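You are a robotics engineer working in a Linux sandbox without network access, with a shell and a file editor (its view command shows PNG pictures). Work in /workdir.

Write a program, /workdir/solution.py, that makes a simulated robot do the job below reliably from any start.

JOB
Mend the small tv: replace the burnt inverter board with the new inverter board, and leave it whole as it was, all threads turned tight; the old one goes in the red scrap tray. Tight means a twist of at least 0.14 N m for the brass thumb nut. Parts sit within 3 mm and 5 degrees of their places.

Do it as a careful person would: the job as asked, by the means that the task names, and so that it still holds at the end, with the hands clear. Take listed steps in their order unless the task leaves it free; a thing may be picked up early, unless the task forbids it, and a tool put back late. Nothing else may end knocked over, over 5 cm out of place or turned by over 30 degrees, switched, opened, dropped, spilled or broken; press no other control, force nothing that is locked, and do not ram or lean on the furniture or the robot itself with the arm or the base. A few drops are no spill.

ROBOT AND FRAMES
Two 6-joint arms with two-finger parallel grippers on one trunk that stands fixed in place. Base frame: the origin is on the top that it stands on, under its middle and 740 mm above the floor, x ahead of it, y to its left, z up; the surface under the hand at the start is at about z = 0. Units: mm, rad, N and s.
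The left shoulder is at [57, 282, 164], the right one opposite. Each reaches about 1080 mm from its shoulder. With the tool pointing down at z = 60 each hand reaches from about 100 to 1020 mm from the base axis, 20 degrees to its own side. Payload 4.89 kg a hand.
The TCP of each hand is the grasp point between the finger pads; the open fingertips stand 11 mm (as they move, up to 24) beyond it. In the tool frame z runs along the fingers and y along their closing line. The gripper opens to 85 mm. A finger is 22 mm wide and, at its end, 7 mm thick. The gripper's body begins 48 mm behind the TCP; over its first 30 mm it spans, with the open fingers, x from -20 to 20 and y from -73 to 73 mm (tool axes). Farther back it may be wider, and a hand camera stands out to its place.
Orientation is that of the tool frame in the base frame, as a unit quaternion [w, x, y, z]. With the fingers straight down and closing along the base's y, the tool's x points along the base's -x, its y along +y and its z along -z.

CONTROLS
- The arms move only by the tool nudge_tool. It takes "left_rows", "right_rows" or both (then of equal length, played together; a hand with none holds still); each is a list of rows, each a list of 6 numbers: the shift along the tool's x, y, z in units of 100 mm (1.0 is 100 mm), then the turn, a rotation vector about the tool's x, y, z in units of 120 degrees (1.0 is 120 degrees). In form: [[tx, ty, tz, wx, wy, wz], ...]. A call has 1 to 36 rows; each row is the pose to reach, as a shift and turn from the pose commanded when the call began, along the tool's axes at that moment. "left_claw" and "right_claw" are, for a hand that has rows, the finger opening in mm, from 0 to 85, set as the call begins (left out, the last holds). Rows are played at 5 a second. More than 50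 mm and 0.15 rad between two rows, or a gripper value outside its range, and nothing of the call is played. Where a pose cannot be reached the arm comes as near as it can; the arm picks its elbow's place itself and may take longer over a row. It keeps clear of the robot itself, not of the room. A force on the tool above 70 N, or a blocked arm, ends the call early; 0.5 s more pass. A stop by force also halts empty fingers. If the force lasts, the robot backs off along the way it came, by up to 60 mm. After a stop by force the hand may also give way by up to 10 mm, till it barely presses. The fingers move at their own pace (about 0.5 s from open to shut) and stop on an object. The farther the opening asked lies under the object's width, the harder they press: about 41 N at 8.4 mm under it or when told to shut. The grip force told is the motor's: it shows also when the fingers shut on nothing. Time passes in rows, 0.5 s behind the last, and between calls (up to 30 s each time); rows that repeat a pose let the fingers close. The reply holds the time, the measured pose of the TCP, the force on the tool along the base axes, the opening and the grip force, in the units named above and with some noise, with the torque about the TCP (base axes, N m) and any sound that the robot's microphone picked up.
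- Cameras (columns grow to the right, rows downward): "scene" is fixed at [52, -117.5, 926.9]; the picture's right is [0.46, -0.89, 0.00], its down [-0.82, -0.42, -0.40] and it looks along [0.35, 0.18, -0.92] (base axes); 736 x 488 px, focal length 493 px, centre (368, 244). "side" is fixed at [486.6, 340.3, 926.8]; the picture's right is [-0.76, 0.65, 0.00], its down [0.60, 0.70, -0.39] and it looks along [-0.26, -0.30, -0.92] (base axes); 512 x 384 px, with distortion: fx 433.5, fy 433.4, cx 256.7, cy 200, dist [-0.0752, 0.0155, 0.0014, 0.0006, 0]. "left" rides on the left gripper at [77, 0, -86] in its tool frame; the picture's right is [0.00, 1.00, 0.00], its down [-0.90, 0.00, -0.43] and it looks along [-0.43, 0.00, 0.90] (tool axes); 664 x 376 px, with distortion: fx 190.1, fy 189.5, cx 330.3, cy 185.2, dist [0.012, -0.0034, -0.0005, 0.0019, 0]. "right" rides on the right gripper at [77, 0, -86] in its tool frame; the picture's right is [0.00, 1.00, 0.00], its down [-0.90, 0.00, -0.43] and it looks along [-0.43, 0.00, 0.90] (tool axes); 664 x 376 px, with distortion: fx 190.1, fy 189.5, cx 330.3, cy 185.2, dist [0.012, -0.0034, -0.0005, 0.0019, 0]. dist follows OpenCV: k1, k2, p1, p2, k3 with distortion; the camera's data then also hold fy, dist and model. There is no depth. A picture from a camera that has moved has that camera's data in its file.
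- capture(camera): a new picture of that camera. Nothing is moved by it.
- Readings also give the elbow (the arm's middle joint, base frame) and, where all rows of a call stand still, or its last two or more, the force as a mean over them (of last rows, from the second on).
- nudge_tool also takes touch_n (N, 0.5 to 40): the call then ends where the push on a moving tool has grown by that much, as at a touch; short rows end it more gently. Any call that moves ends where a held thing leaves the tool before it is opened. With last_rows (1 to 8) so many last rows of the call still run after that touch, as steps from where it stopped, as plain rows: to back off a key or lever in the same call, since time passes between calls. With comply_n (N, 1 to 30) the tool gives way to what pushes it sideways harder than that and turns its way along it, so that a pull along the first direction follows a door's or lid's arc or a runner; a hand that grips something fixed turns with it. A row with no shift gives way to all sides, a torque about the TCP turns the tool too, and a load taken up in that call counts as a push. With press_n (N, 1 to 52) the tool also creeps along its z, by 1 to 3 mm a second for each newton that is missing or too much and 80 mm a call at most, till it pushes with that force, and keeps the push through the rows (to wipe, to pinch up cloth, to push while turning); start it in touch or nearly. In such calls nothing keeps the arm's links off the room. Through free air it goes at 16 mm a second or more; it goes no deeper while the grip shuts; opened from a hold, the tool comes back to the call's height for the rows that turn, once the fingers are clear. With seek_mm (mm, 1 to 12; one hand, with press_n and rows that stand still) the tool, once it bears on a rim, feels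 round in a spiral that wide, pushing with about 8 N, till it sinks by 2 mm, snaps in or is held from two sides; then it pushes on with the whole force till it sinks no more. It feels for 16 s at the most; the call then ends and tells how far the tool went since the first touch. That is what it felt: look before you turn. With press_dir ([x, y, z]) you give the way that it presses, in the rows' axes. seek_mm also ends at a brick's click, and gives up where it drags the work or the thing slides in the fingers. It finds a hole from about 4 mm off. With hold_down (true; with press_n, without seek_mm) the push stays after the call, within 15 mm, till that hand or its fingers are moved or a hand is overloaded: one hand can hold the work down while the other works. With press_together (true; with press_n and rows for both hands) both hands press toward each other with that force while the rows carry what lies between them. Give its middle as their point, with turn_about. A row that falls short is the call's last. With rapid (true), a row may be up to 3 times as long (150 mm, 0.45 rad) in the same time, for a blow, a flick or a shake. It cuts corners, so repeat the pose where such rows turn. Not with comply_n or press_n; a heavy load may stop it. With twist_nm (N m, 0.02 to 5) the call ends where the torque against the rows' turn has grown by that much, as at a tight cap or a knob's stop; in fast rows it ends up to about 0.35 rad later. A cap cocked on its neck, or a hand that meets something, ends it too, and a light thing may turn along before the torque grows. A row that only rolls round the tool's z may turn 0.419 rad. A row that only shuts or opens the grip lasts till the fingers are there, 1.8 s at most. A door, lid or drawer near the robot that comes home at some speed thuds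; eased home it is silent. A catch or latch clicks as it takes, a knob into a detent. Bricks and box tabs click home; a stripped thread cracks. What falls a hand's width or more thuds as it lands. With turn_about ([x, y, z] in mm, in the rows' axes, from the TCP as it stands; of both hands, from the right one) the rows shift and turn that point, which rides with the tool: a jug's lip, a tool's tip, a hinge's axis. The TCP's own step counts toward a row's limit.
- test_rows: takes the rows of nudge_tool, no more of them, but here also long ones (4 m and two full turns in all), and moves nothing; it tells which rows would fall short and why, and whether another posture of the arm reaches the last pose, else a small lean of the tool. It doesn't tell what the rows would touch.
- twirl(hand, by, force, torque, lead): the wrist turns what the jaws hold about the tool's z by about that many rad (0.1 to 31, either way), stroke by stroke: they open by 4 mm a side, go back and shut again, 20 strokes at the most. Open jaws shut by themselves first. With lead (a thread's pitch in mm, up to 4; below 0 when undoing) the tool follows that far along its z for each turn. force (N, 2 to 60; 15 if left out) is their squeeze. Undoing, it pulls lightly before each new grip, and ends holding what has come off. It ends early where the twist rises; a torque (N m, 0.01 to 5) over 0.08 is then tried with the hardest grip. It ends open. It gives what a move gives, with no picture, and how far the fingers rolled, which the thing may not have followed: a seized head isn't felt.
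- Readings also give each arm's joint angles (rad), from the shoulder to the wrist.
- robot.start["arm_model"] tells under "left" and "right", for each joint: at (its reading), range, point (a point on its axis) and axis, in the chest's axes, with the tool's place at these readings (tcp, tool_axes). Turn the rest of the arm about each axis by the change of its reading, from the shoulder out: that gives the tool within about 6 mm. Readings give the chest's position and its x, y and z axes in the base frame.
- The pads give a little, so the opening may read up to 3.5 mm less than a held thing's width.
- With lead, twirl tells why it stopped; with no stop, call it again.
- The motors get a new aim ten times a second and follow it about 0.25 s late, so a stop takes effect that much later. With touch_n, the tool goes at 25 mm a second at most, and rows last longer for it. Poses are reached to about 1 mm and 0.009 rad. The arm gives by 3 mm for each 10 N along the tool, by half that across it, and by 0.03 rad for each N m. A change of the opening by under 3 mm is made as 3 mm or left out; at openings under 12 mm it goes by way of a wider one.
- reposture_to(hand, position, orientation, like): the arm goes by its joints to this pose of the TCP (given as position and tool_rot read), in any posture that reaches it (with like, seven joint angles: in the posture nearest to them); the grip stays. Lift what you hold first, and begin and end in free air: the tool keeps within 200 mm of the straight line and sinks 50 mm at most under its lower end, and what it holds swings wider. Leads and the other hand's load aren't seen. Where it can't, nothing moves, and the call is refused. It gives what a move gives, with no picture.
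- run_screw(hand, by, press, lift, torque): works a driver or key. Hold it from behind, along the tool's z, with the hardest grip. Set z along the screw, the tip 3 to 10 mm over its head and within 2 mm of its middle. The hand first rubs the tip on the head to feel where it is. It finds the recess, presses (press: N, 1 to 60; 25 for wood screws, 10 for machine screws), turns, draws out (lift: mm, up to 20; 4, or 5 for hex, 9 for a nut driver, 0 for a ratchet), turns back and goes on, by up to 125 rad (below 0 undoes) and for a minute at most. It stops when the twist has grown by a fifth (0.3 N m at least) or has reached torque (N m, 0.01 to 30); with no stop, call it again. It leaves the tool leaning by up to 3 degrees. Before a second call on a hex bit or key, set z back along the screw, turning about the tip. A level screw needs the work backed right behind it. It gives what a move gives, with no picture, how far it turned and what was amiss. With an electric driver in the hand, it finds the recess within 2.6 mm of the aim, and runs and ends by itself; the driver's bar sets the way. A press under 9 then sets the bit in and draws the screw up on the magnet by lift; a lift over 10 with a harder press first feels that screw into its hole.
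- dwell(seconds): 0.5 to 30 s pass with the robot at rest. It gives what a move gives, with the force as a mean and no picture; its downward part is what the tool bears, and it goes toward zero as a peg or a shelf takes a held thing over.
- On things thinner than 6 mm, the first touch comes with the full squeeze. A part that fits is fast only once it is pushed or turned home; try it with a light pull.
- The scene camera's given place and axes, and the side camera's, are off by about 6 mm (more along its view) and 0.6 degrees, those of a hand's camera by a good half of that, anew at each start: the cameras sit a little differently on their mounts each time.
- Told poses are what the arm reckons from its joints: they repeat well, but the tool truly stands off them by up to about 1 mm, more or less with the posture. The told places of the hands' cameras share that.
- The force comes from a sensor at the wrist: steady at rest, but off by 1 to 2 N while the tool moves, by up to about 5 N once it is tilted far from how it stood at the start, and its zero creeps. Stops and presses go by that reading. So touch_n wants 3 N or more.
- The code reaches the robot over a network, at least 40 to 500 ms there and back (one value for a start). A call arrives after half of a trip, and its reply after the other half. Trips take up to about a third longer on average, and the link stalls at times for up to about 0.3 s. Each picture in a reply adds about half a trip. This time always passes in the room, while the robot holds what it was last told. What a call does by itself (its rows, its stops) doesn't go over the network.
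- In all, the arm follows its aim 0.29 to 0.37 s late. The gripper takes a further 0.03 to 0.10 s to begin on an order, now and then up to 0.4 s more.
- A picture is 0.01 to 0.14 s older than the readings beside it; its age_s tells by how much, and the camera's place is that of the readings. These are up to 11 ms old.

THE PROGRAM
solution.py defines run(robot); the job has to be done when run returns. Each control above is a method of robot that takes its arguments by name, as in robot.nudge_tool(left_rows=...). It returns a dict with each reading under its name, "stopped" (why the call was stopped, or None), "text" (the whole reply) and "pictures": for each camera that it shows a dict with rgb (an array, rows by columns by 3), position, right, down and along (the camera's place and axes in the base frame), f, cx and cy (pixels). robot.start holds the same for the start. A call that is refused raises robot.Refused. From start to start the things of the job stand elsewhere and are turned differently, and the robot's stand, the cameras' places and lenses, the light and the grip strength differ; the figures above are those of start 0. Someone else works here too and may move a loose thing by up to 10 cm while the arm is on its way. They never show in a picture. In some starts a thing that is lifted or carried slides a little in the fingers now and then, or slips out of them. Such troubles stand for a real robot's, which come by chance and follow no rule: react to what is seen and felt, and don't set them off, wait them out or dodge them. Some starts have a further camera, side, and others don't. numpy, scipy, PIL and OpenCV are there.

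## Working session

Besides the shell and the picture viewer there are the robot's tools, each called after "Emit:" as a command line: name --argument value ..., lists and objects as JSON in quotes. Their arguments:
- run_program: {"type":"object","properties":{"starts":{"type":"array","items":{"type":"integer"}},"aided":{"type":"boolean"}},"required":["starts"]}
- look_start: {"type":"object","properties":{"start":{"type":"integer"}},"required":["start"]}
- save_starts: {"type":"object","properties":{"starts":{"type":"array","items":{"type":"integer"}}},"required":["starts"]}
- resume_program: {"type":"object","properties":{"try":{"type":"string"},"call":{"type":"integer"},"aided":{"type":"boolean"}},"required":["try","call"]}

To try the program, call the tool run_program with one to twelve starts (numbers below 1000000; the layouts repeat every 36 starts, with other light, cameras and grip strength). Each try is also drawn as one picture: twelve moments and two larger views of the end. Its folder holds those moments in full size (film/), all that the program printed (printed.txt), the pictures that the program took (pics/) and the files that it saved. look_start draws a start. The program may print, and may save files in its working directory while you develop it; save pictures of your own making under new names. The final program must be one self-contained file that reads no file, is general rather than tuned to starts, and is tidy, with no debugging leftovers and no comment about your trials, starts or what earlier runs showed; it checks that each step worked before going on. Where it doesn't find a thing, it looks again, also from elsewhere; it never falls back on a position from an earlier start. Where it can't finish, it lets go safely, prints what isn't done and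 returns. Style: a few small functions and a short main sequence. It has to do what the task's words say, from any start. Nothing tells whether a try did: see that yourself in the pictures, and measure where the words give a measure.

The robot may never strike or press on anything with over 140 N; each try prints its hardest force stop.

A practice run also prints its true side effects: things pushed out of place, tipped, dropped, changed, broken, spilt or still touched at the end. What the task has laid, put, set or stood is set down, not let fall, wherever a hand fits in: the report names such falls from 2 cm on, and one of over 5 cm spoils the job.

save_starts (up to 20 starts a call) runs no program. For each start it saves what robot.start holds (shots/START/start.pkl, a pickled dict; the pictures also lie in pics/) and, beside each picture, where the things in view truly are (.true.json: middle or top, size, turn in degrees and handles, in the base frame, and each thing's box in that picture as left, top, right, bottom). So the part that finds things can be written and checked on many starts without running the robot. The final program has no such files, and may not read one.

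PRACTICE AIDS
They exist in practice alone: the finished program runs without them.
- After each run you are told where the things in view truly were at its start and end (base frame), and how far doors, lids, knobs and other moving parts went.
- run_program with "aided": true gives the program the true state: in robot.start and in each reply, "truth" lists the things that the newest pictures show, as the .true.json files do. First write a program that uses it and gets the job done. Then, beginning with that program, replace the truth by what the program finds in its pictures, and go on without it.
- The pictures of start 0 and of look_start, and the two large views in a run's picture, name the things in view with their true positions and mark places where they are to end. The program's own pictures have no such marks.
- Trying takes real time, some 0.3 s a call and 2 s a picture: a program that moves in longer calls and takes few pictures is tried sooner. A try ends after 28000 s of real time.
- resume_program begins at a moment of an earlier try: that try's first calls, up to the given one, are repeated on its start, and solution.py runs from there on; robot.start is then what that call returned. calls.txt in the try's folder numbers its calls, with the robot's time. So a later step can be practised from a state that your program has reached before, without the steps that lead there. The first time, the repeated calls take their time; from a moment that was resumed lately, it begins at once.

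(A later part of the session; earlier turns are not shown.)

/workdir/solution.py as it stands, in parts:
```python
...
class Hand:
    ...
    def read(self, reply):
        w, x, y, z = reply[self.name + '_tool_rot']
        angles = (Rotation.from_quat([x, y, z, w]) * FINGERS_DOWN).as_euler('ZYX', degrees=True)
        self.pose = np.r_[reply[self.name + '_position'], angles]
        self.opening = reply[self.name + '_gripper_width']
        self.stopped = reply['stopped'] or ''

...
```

View /workdir/pics/s352.png

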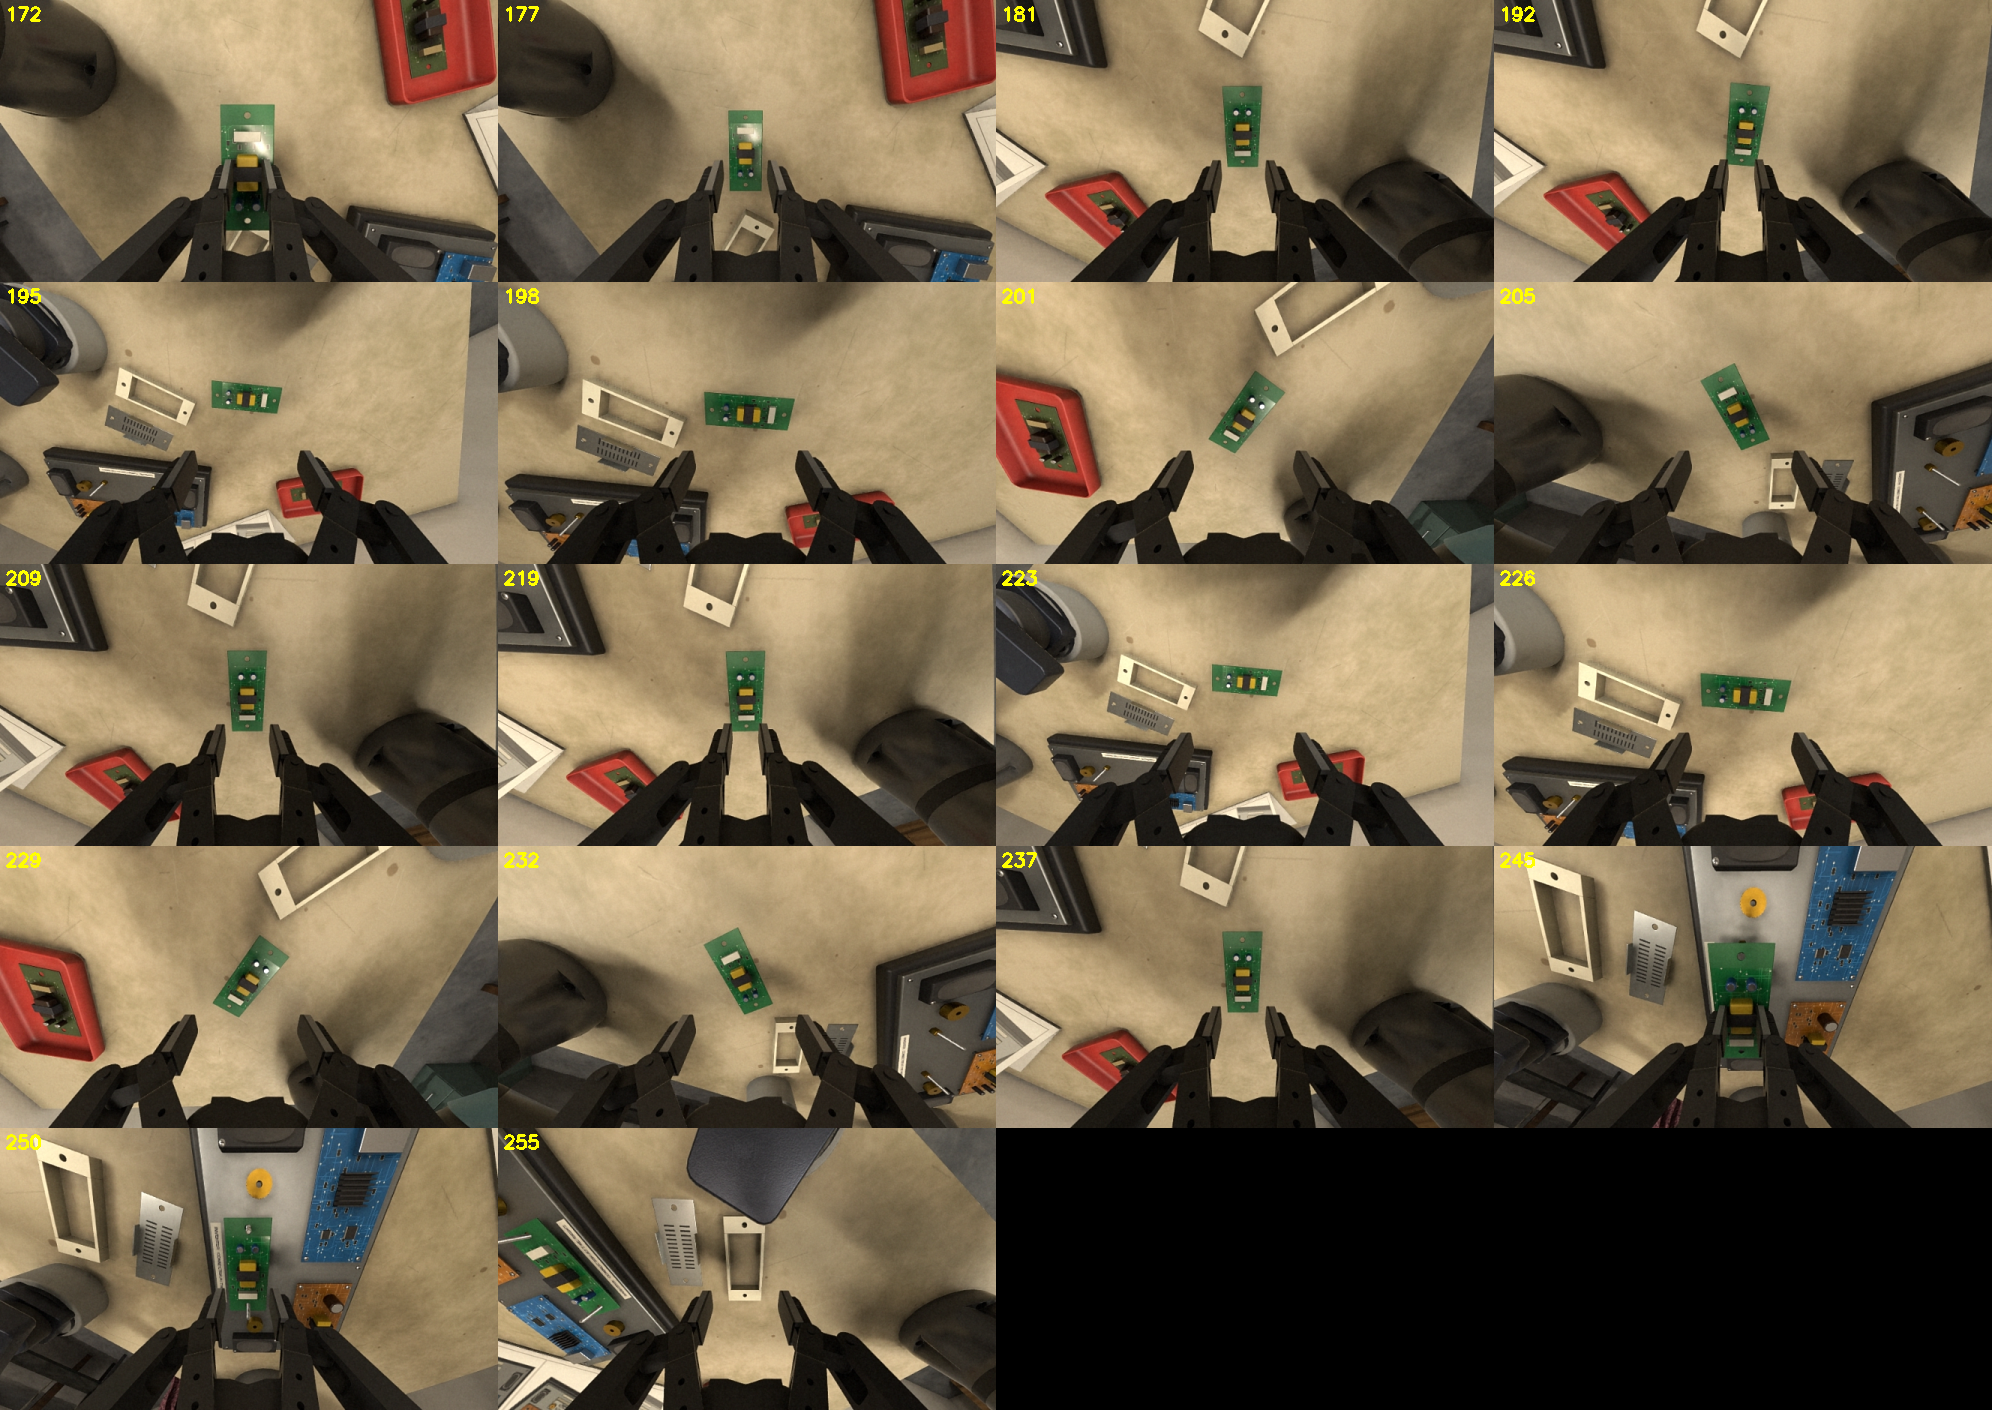

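View /workdir/pics/s345.png

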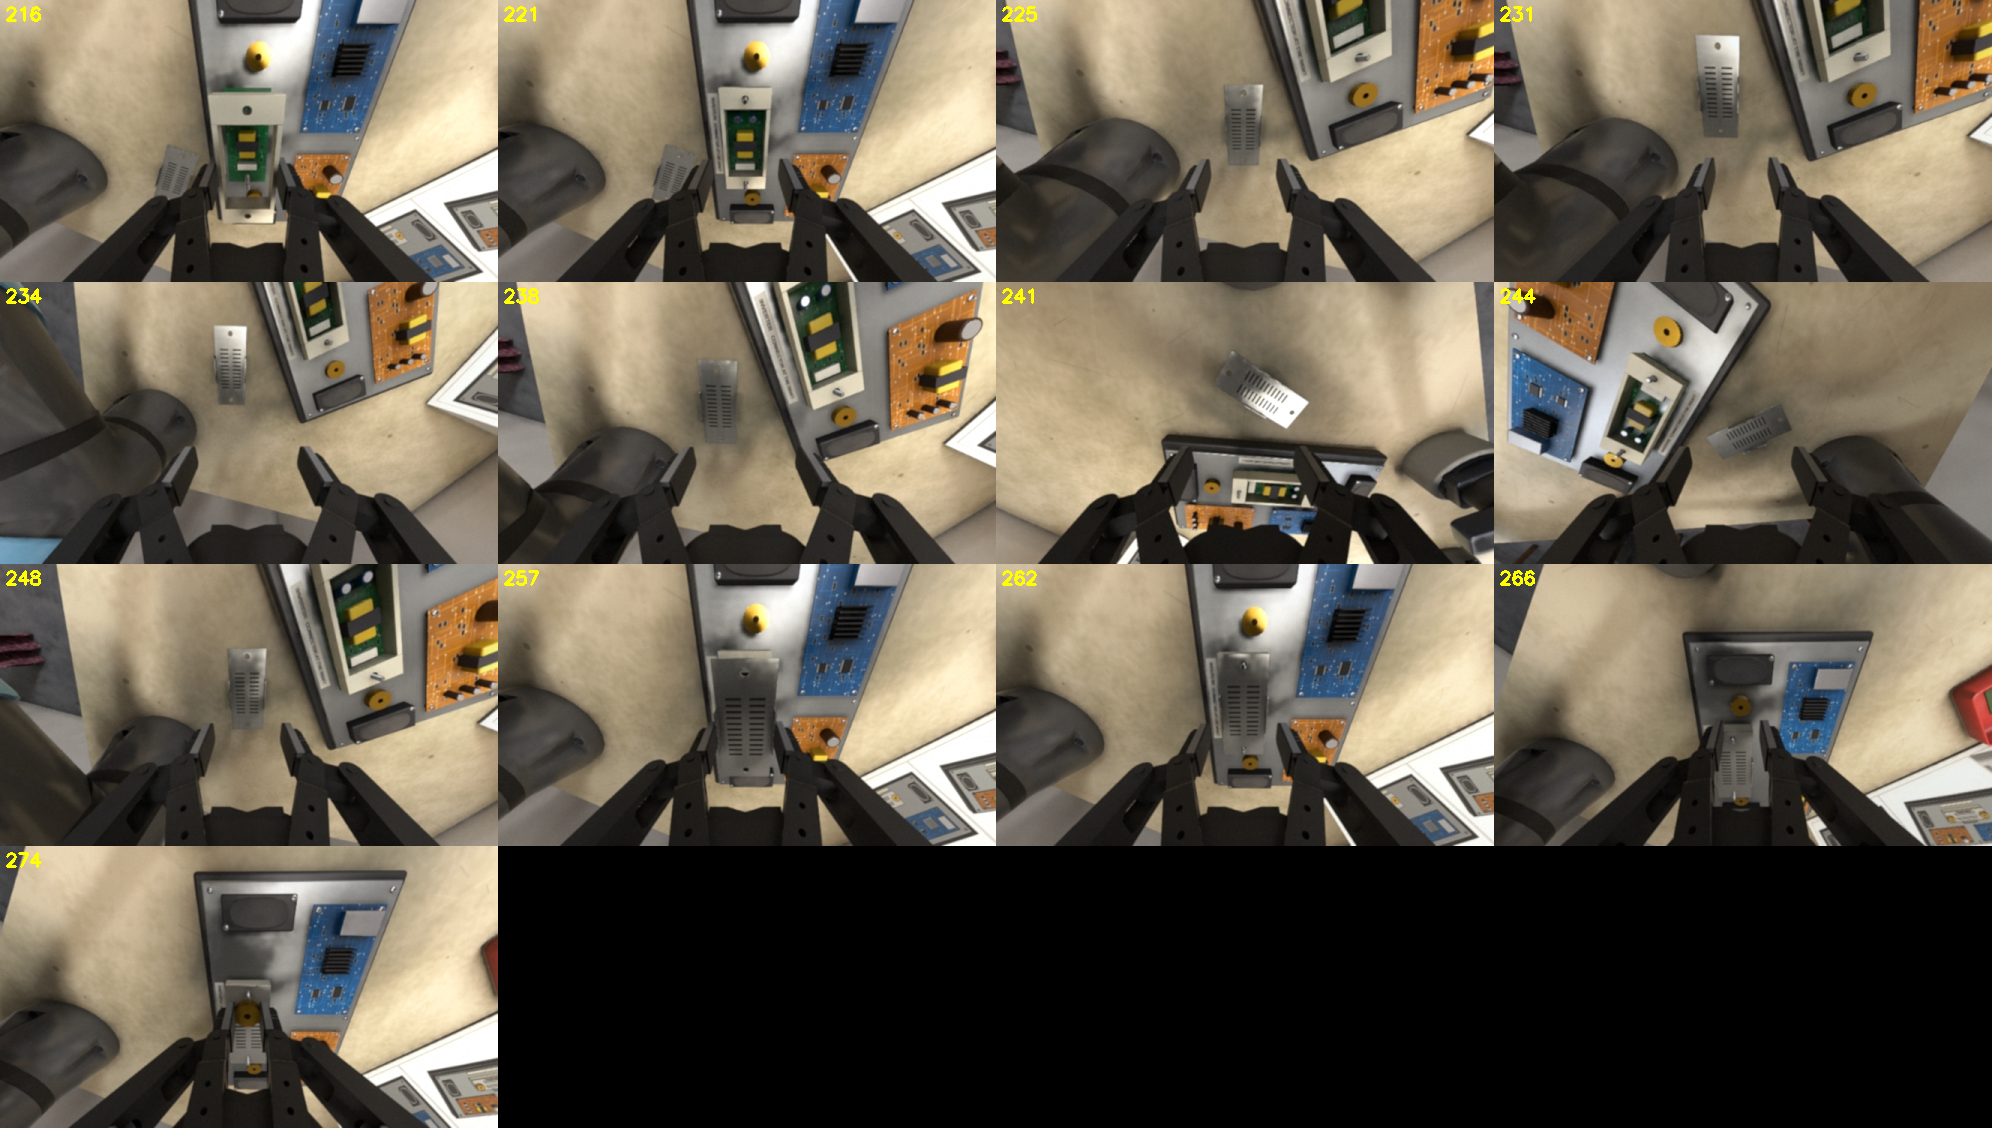

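```bash
cd /workdir; sed -n 1,40p solution.py; grep -n -i "open(\|pickle\|truth\|\bstart [0-9]\|trial\|debug\|print(" solution.py; python3 -m pyflakes solution.py 2>/dev/null; python3 -c "import ast;ast.parse(open('solution.py').read());print('parses')"; for d in runs/047_start329 runs/048_start353; do cmp solution.py $d/solution.py && echo same; done
```

```text
"""Replace the burnt inverter board of the small TV, working with the left hand and its camera.

A pose is (x, y, z, yaw, pitch, roll) in mm and degrees. A hand's pose has all
angles at zero when its fingers point down and close along the base's y.
"""
import contextlib
import functools
import itertools
from collections import Counter
from dataclasses import dataclass, field, replace

import cv2
import numpy as np
from scipy.optimize import least_squares
from scipy.spatial.transform import Rotation


class Trouble(Exception):
    """A step did not work and may be tried again."""


class DeadEnd(Exception):
    """The job cannot go on."""


# ---------------------------------------------------------------- poses

def pose(x=0, y=0, z=0, yaw=0, pitch=0, roll=0):
    return np.array([x, y, z, yaw, pitch, roll], float)


def attitude(p):
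    return Rotation.from_euler('ZYX', p[3:], degrees=True)


def placed(p, points):
    return attitude(p).apply(points) + p[:3]


def compose(a, b):
176:        def misses(trial):
177:            px = [view.project(placed(trial[:6], points), trial[6:]) for view, points in zip(views, outlines)]
1170:        print('The TV is mended.')
1172:        print(f'Stopped: {trouble}. Not done: {"; ".join(words for words, _ in todo)}.')
parses
same
same
```

View /workdir/runs/048_start353/film.png

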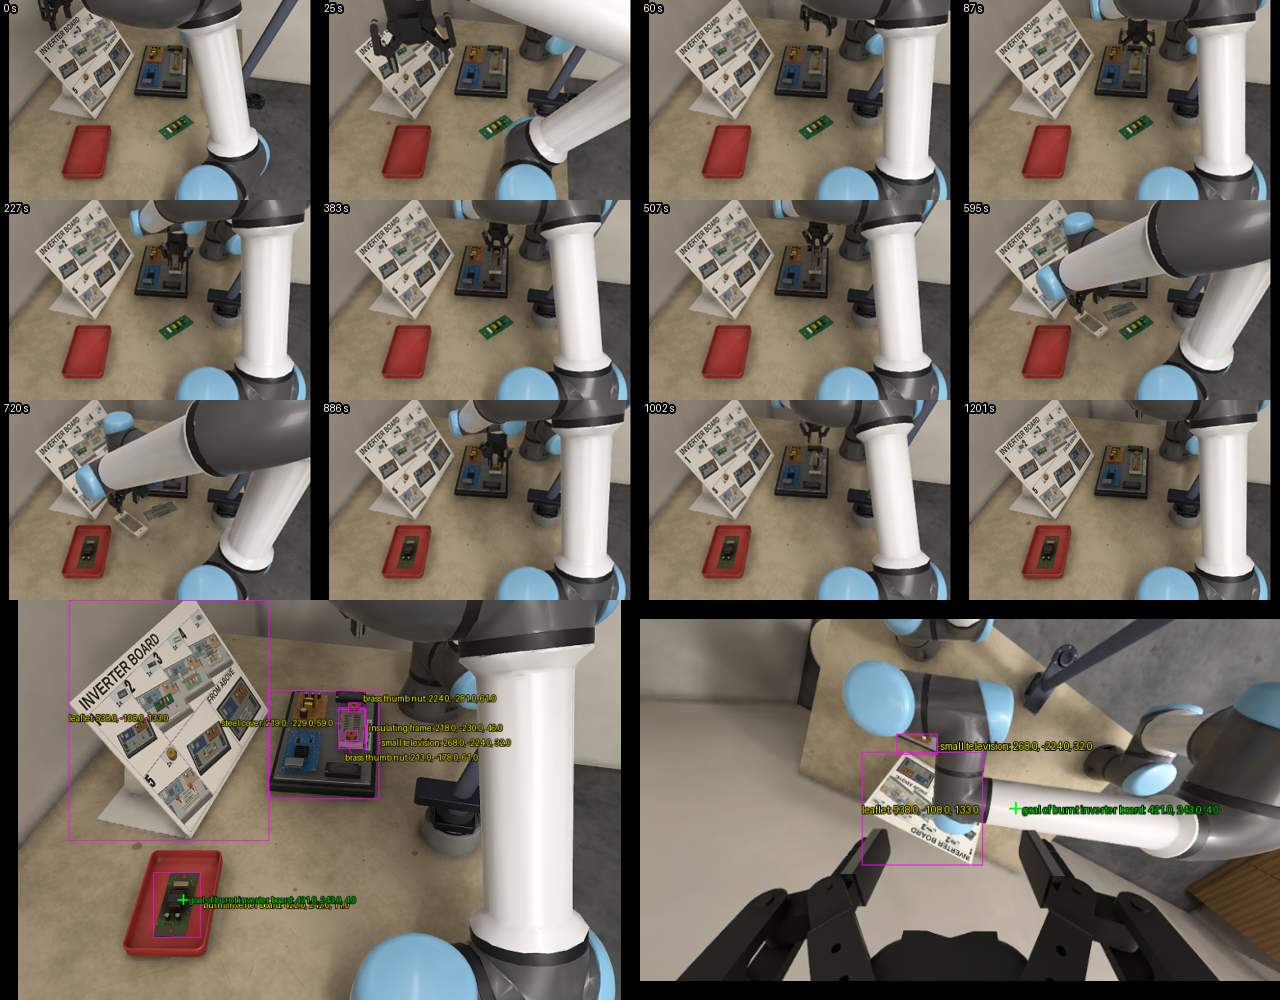

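```bash
cd /workdir/runs; for d in 0*_start*; do if [ -f $d/solution.py ] && ! grep -q "truth" $d/solution.py; then echo "$d $(tail -n1 $d/printed.txt | cut -c1-70)"; fi; done | awk '{r=substr($1,1,3); n[r]++; if ($0 ~ /is mended/) ok[r]++; else print} END {for (r in n) print r, ok[r]+0 "/" n[r]}' | sort
```

```text
037 12/12
038 0/1
038_start304 
039 0/1
039_start305 chest position: [0.0, 0.0, 163.9]
040 0/1
040_start303 left joints allow a tu
041 0/1
041_start310 chest position: [-0.1, 0.0
042 0/1
042_start304 chest position: [0.
043 11/12
043_start315 Stopped: the left hand did not get where it was sent: out of reach. No
046 11/12
046_start329 Stopped: the new board cannot be found the right way up. Not done: mou
047 12/12
048 12/12
```

```bash
cd /workdir/runs; ls -d 00[0-9]_* 044* 045* | tr '\n' ' '; echo; for d in 00[0-5]_* 044* 045*; do echo "$d lines=$(wc -l < $d/solution.py) calls=$(wc -l < $d/calls.txt) first=[$(head -n1 $d/calls.txt)] $(tail -n1 $d/printed.txt | cut -c1-60)"; done
```

```text
003_start0 004_start0 005_start0 006_start0 007_start0 008_start0 009_start1 009_start11 009_start25 009_start35 009_start4 009_start9 044_start315 
003_start0 lines=50 calls=15 first=[1 1.9 s nudge_tool] [{'name': 'small television', 'centre': [320.0, -55.0, 32.0]
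004_start0 lines=71 calls=16834 first=[1 2.3 s nudge_tool] [{'name': 'brass thumb nut', 'centre': [277.0, 4.0, 112.0], 
005_start0 lines=105 calls=78 first=[1 2.3 s nudge_tool] real 125 {'nudge_tool': (50, 122.9), 'capture': (3, 2.4)}
044_start315 lines=1288 calls=404 first=[1 1.3 s nudge_tool] clock 1166.3 real 165
045* lines= calls= first=[] ls: cannot access '045*': No such file or directory
bash: 045*/solution.py: No such file or directory
bash: 045*/calls.txt: No such file or directory
head: cannot open '045*/calls.txt' for reading: No such file or directory
tail: cannot open '045*/printed.txt' for reading: No such file or directory
```

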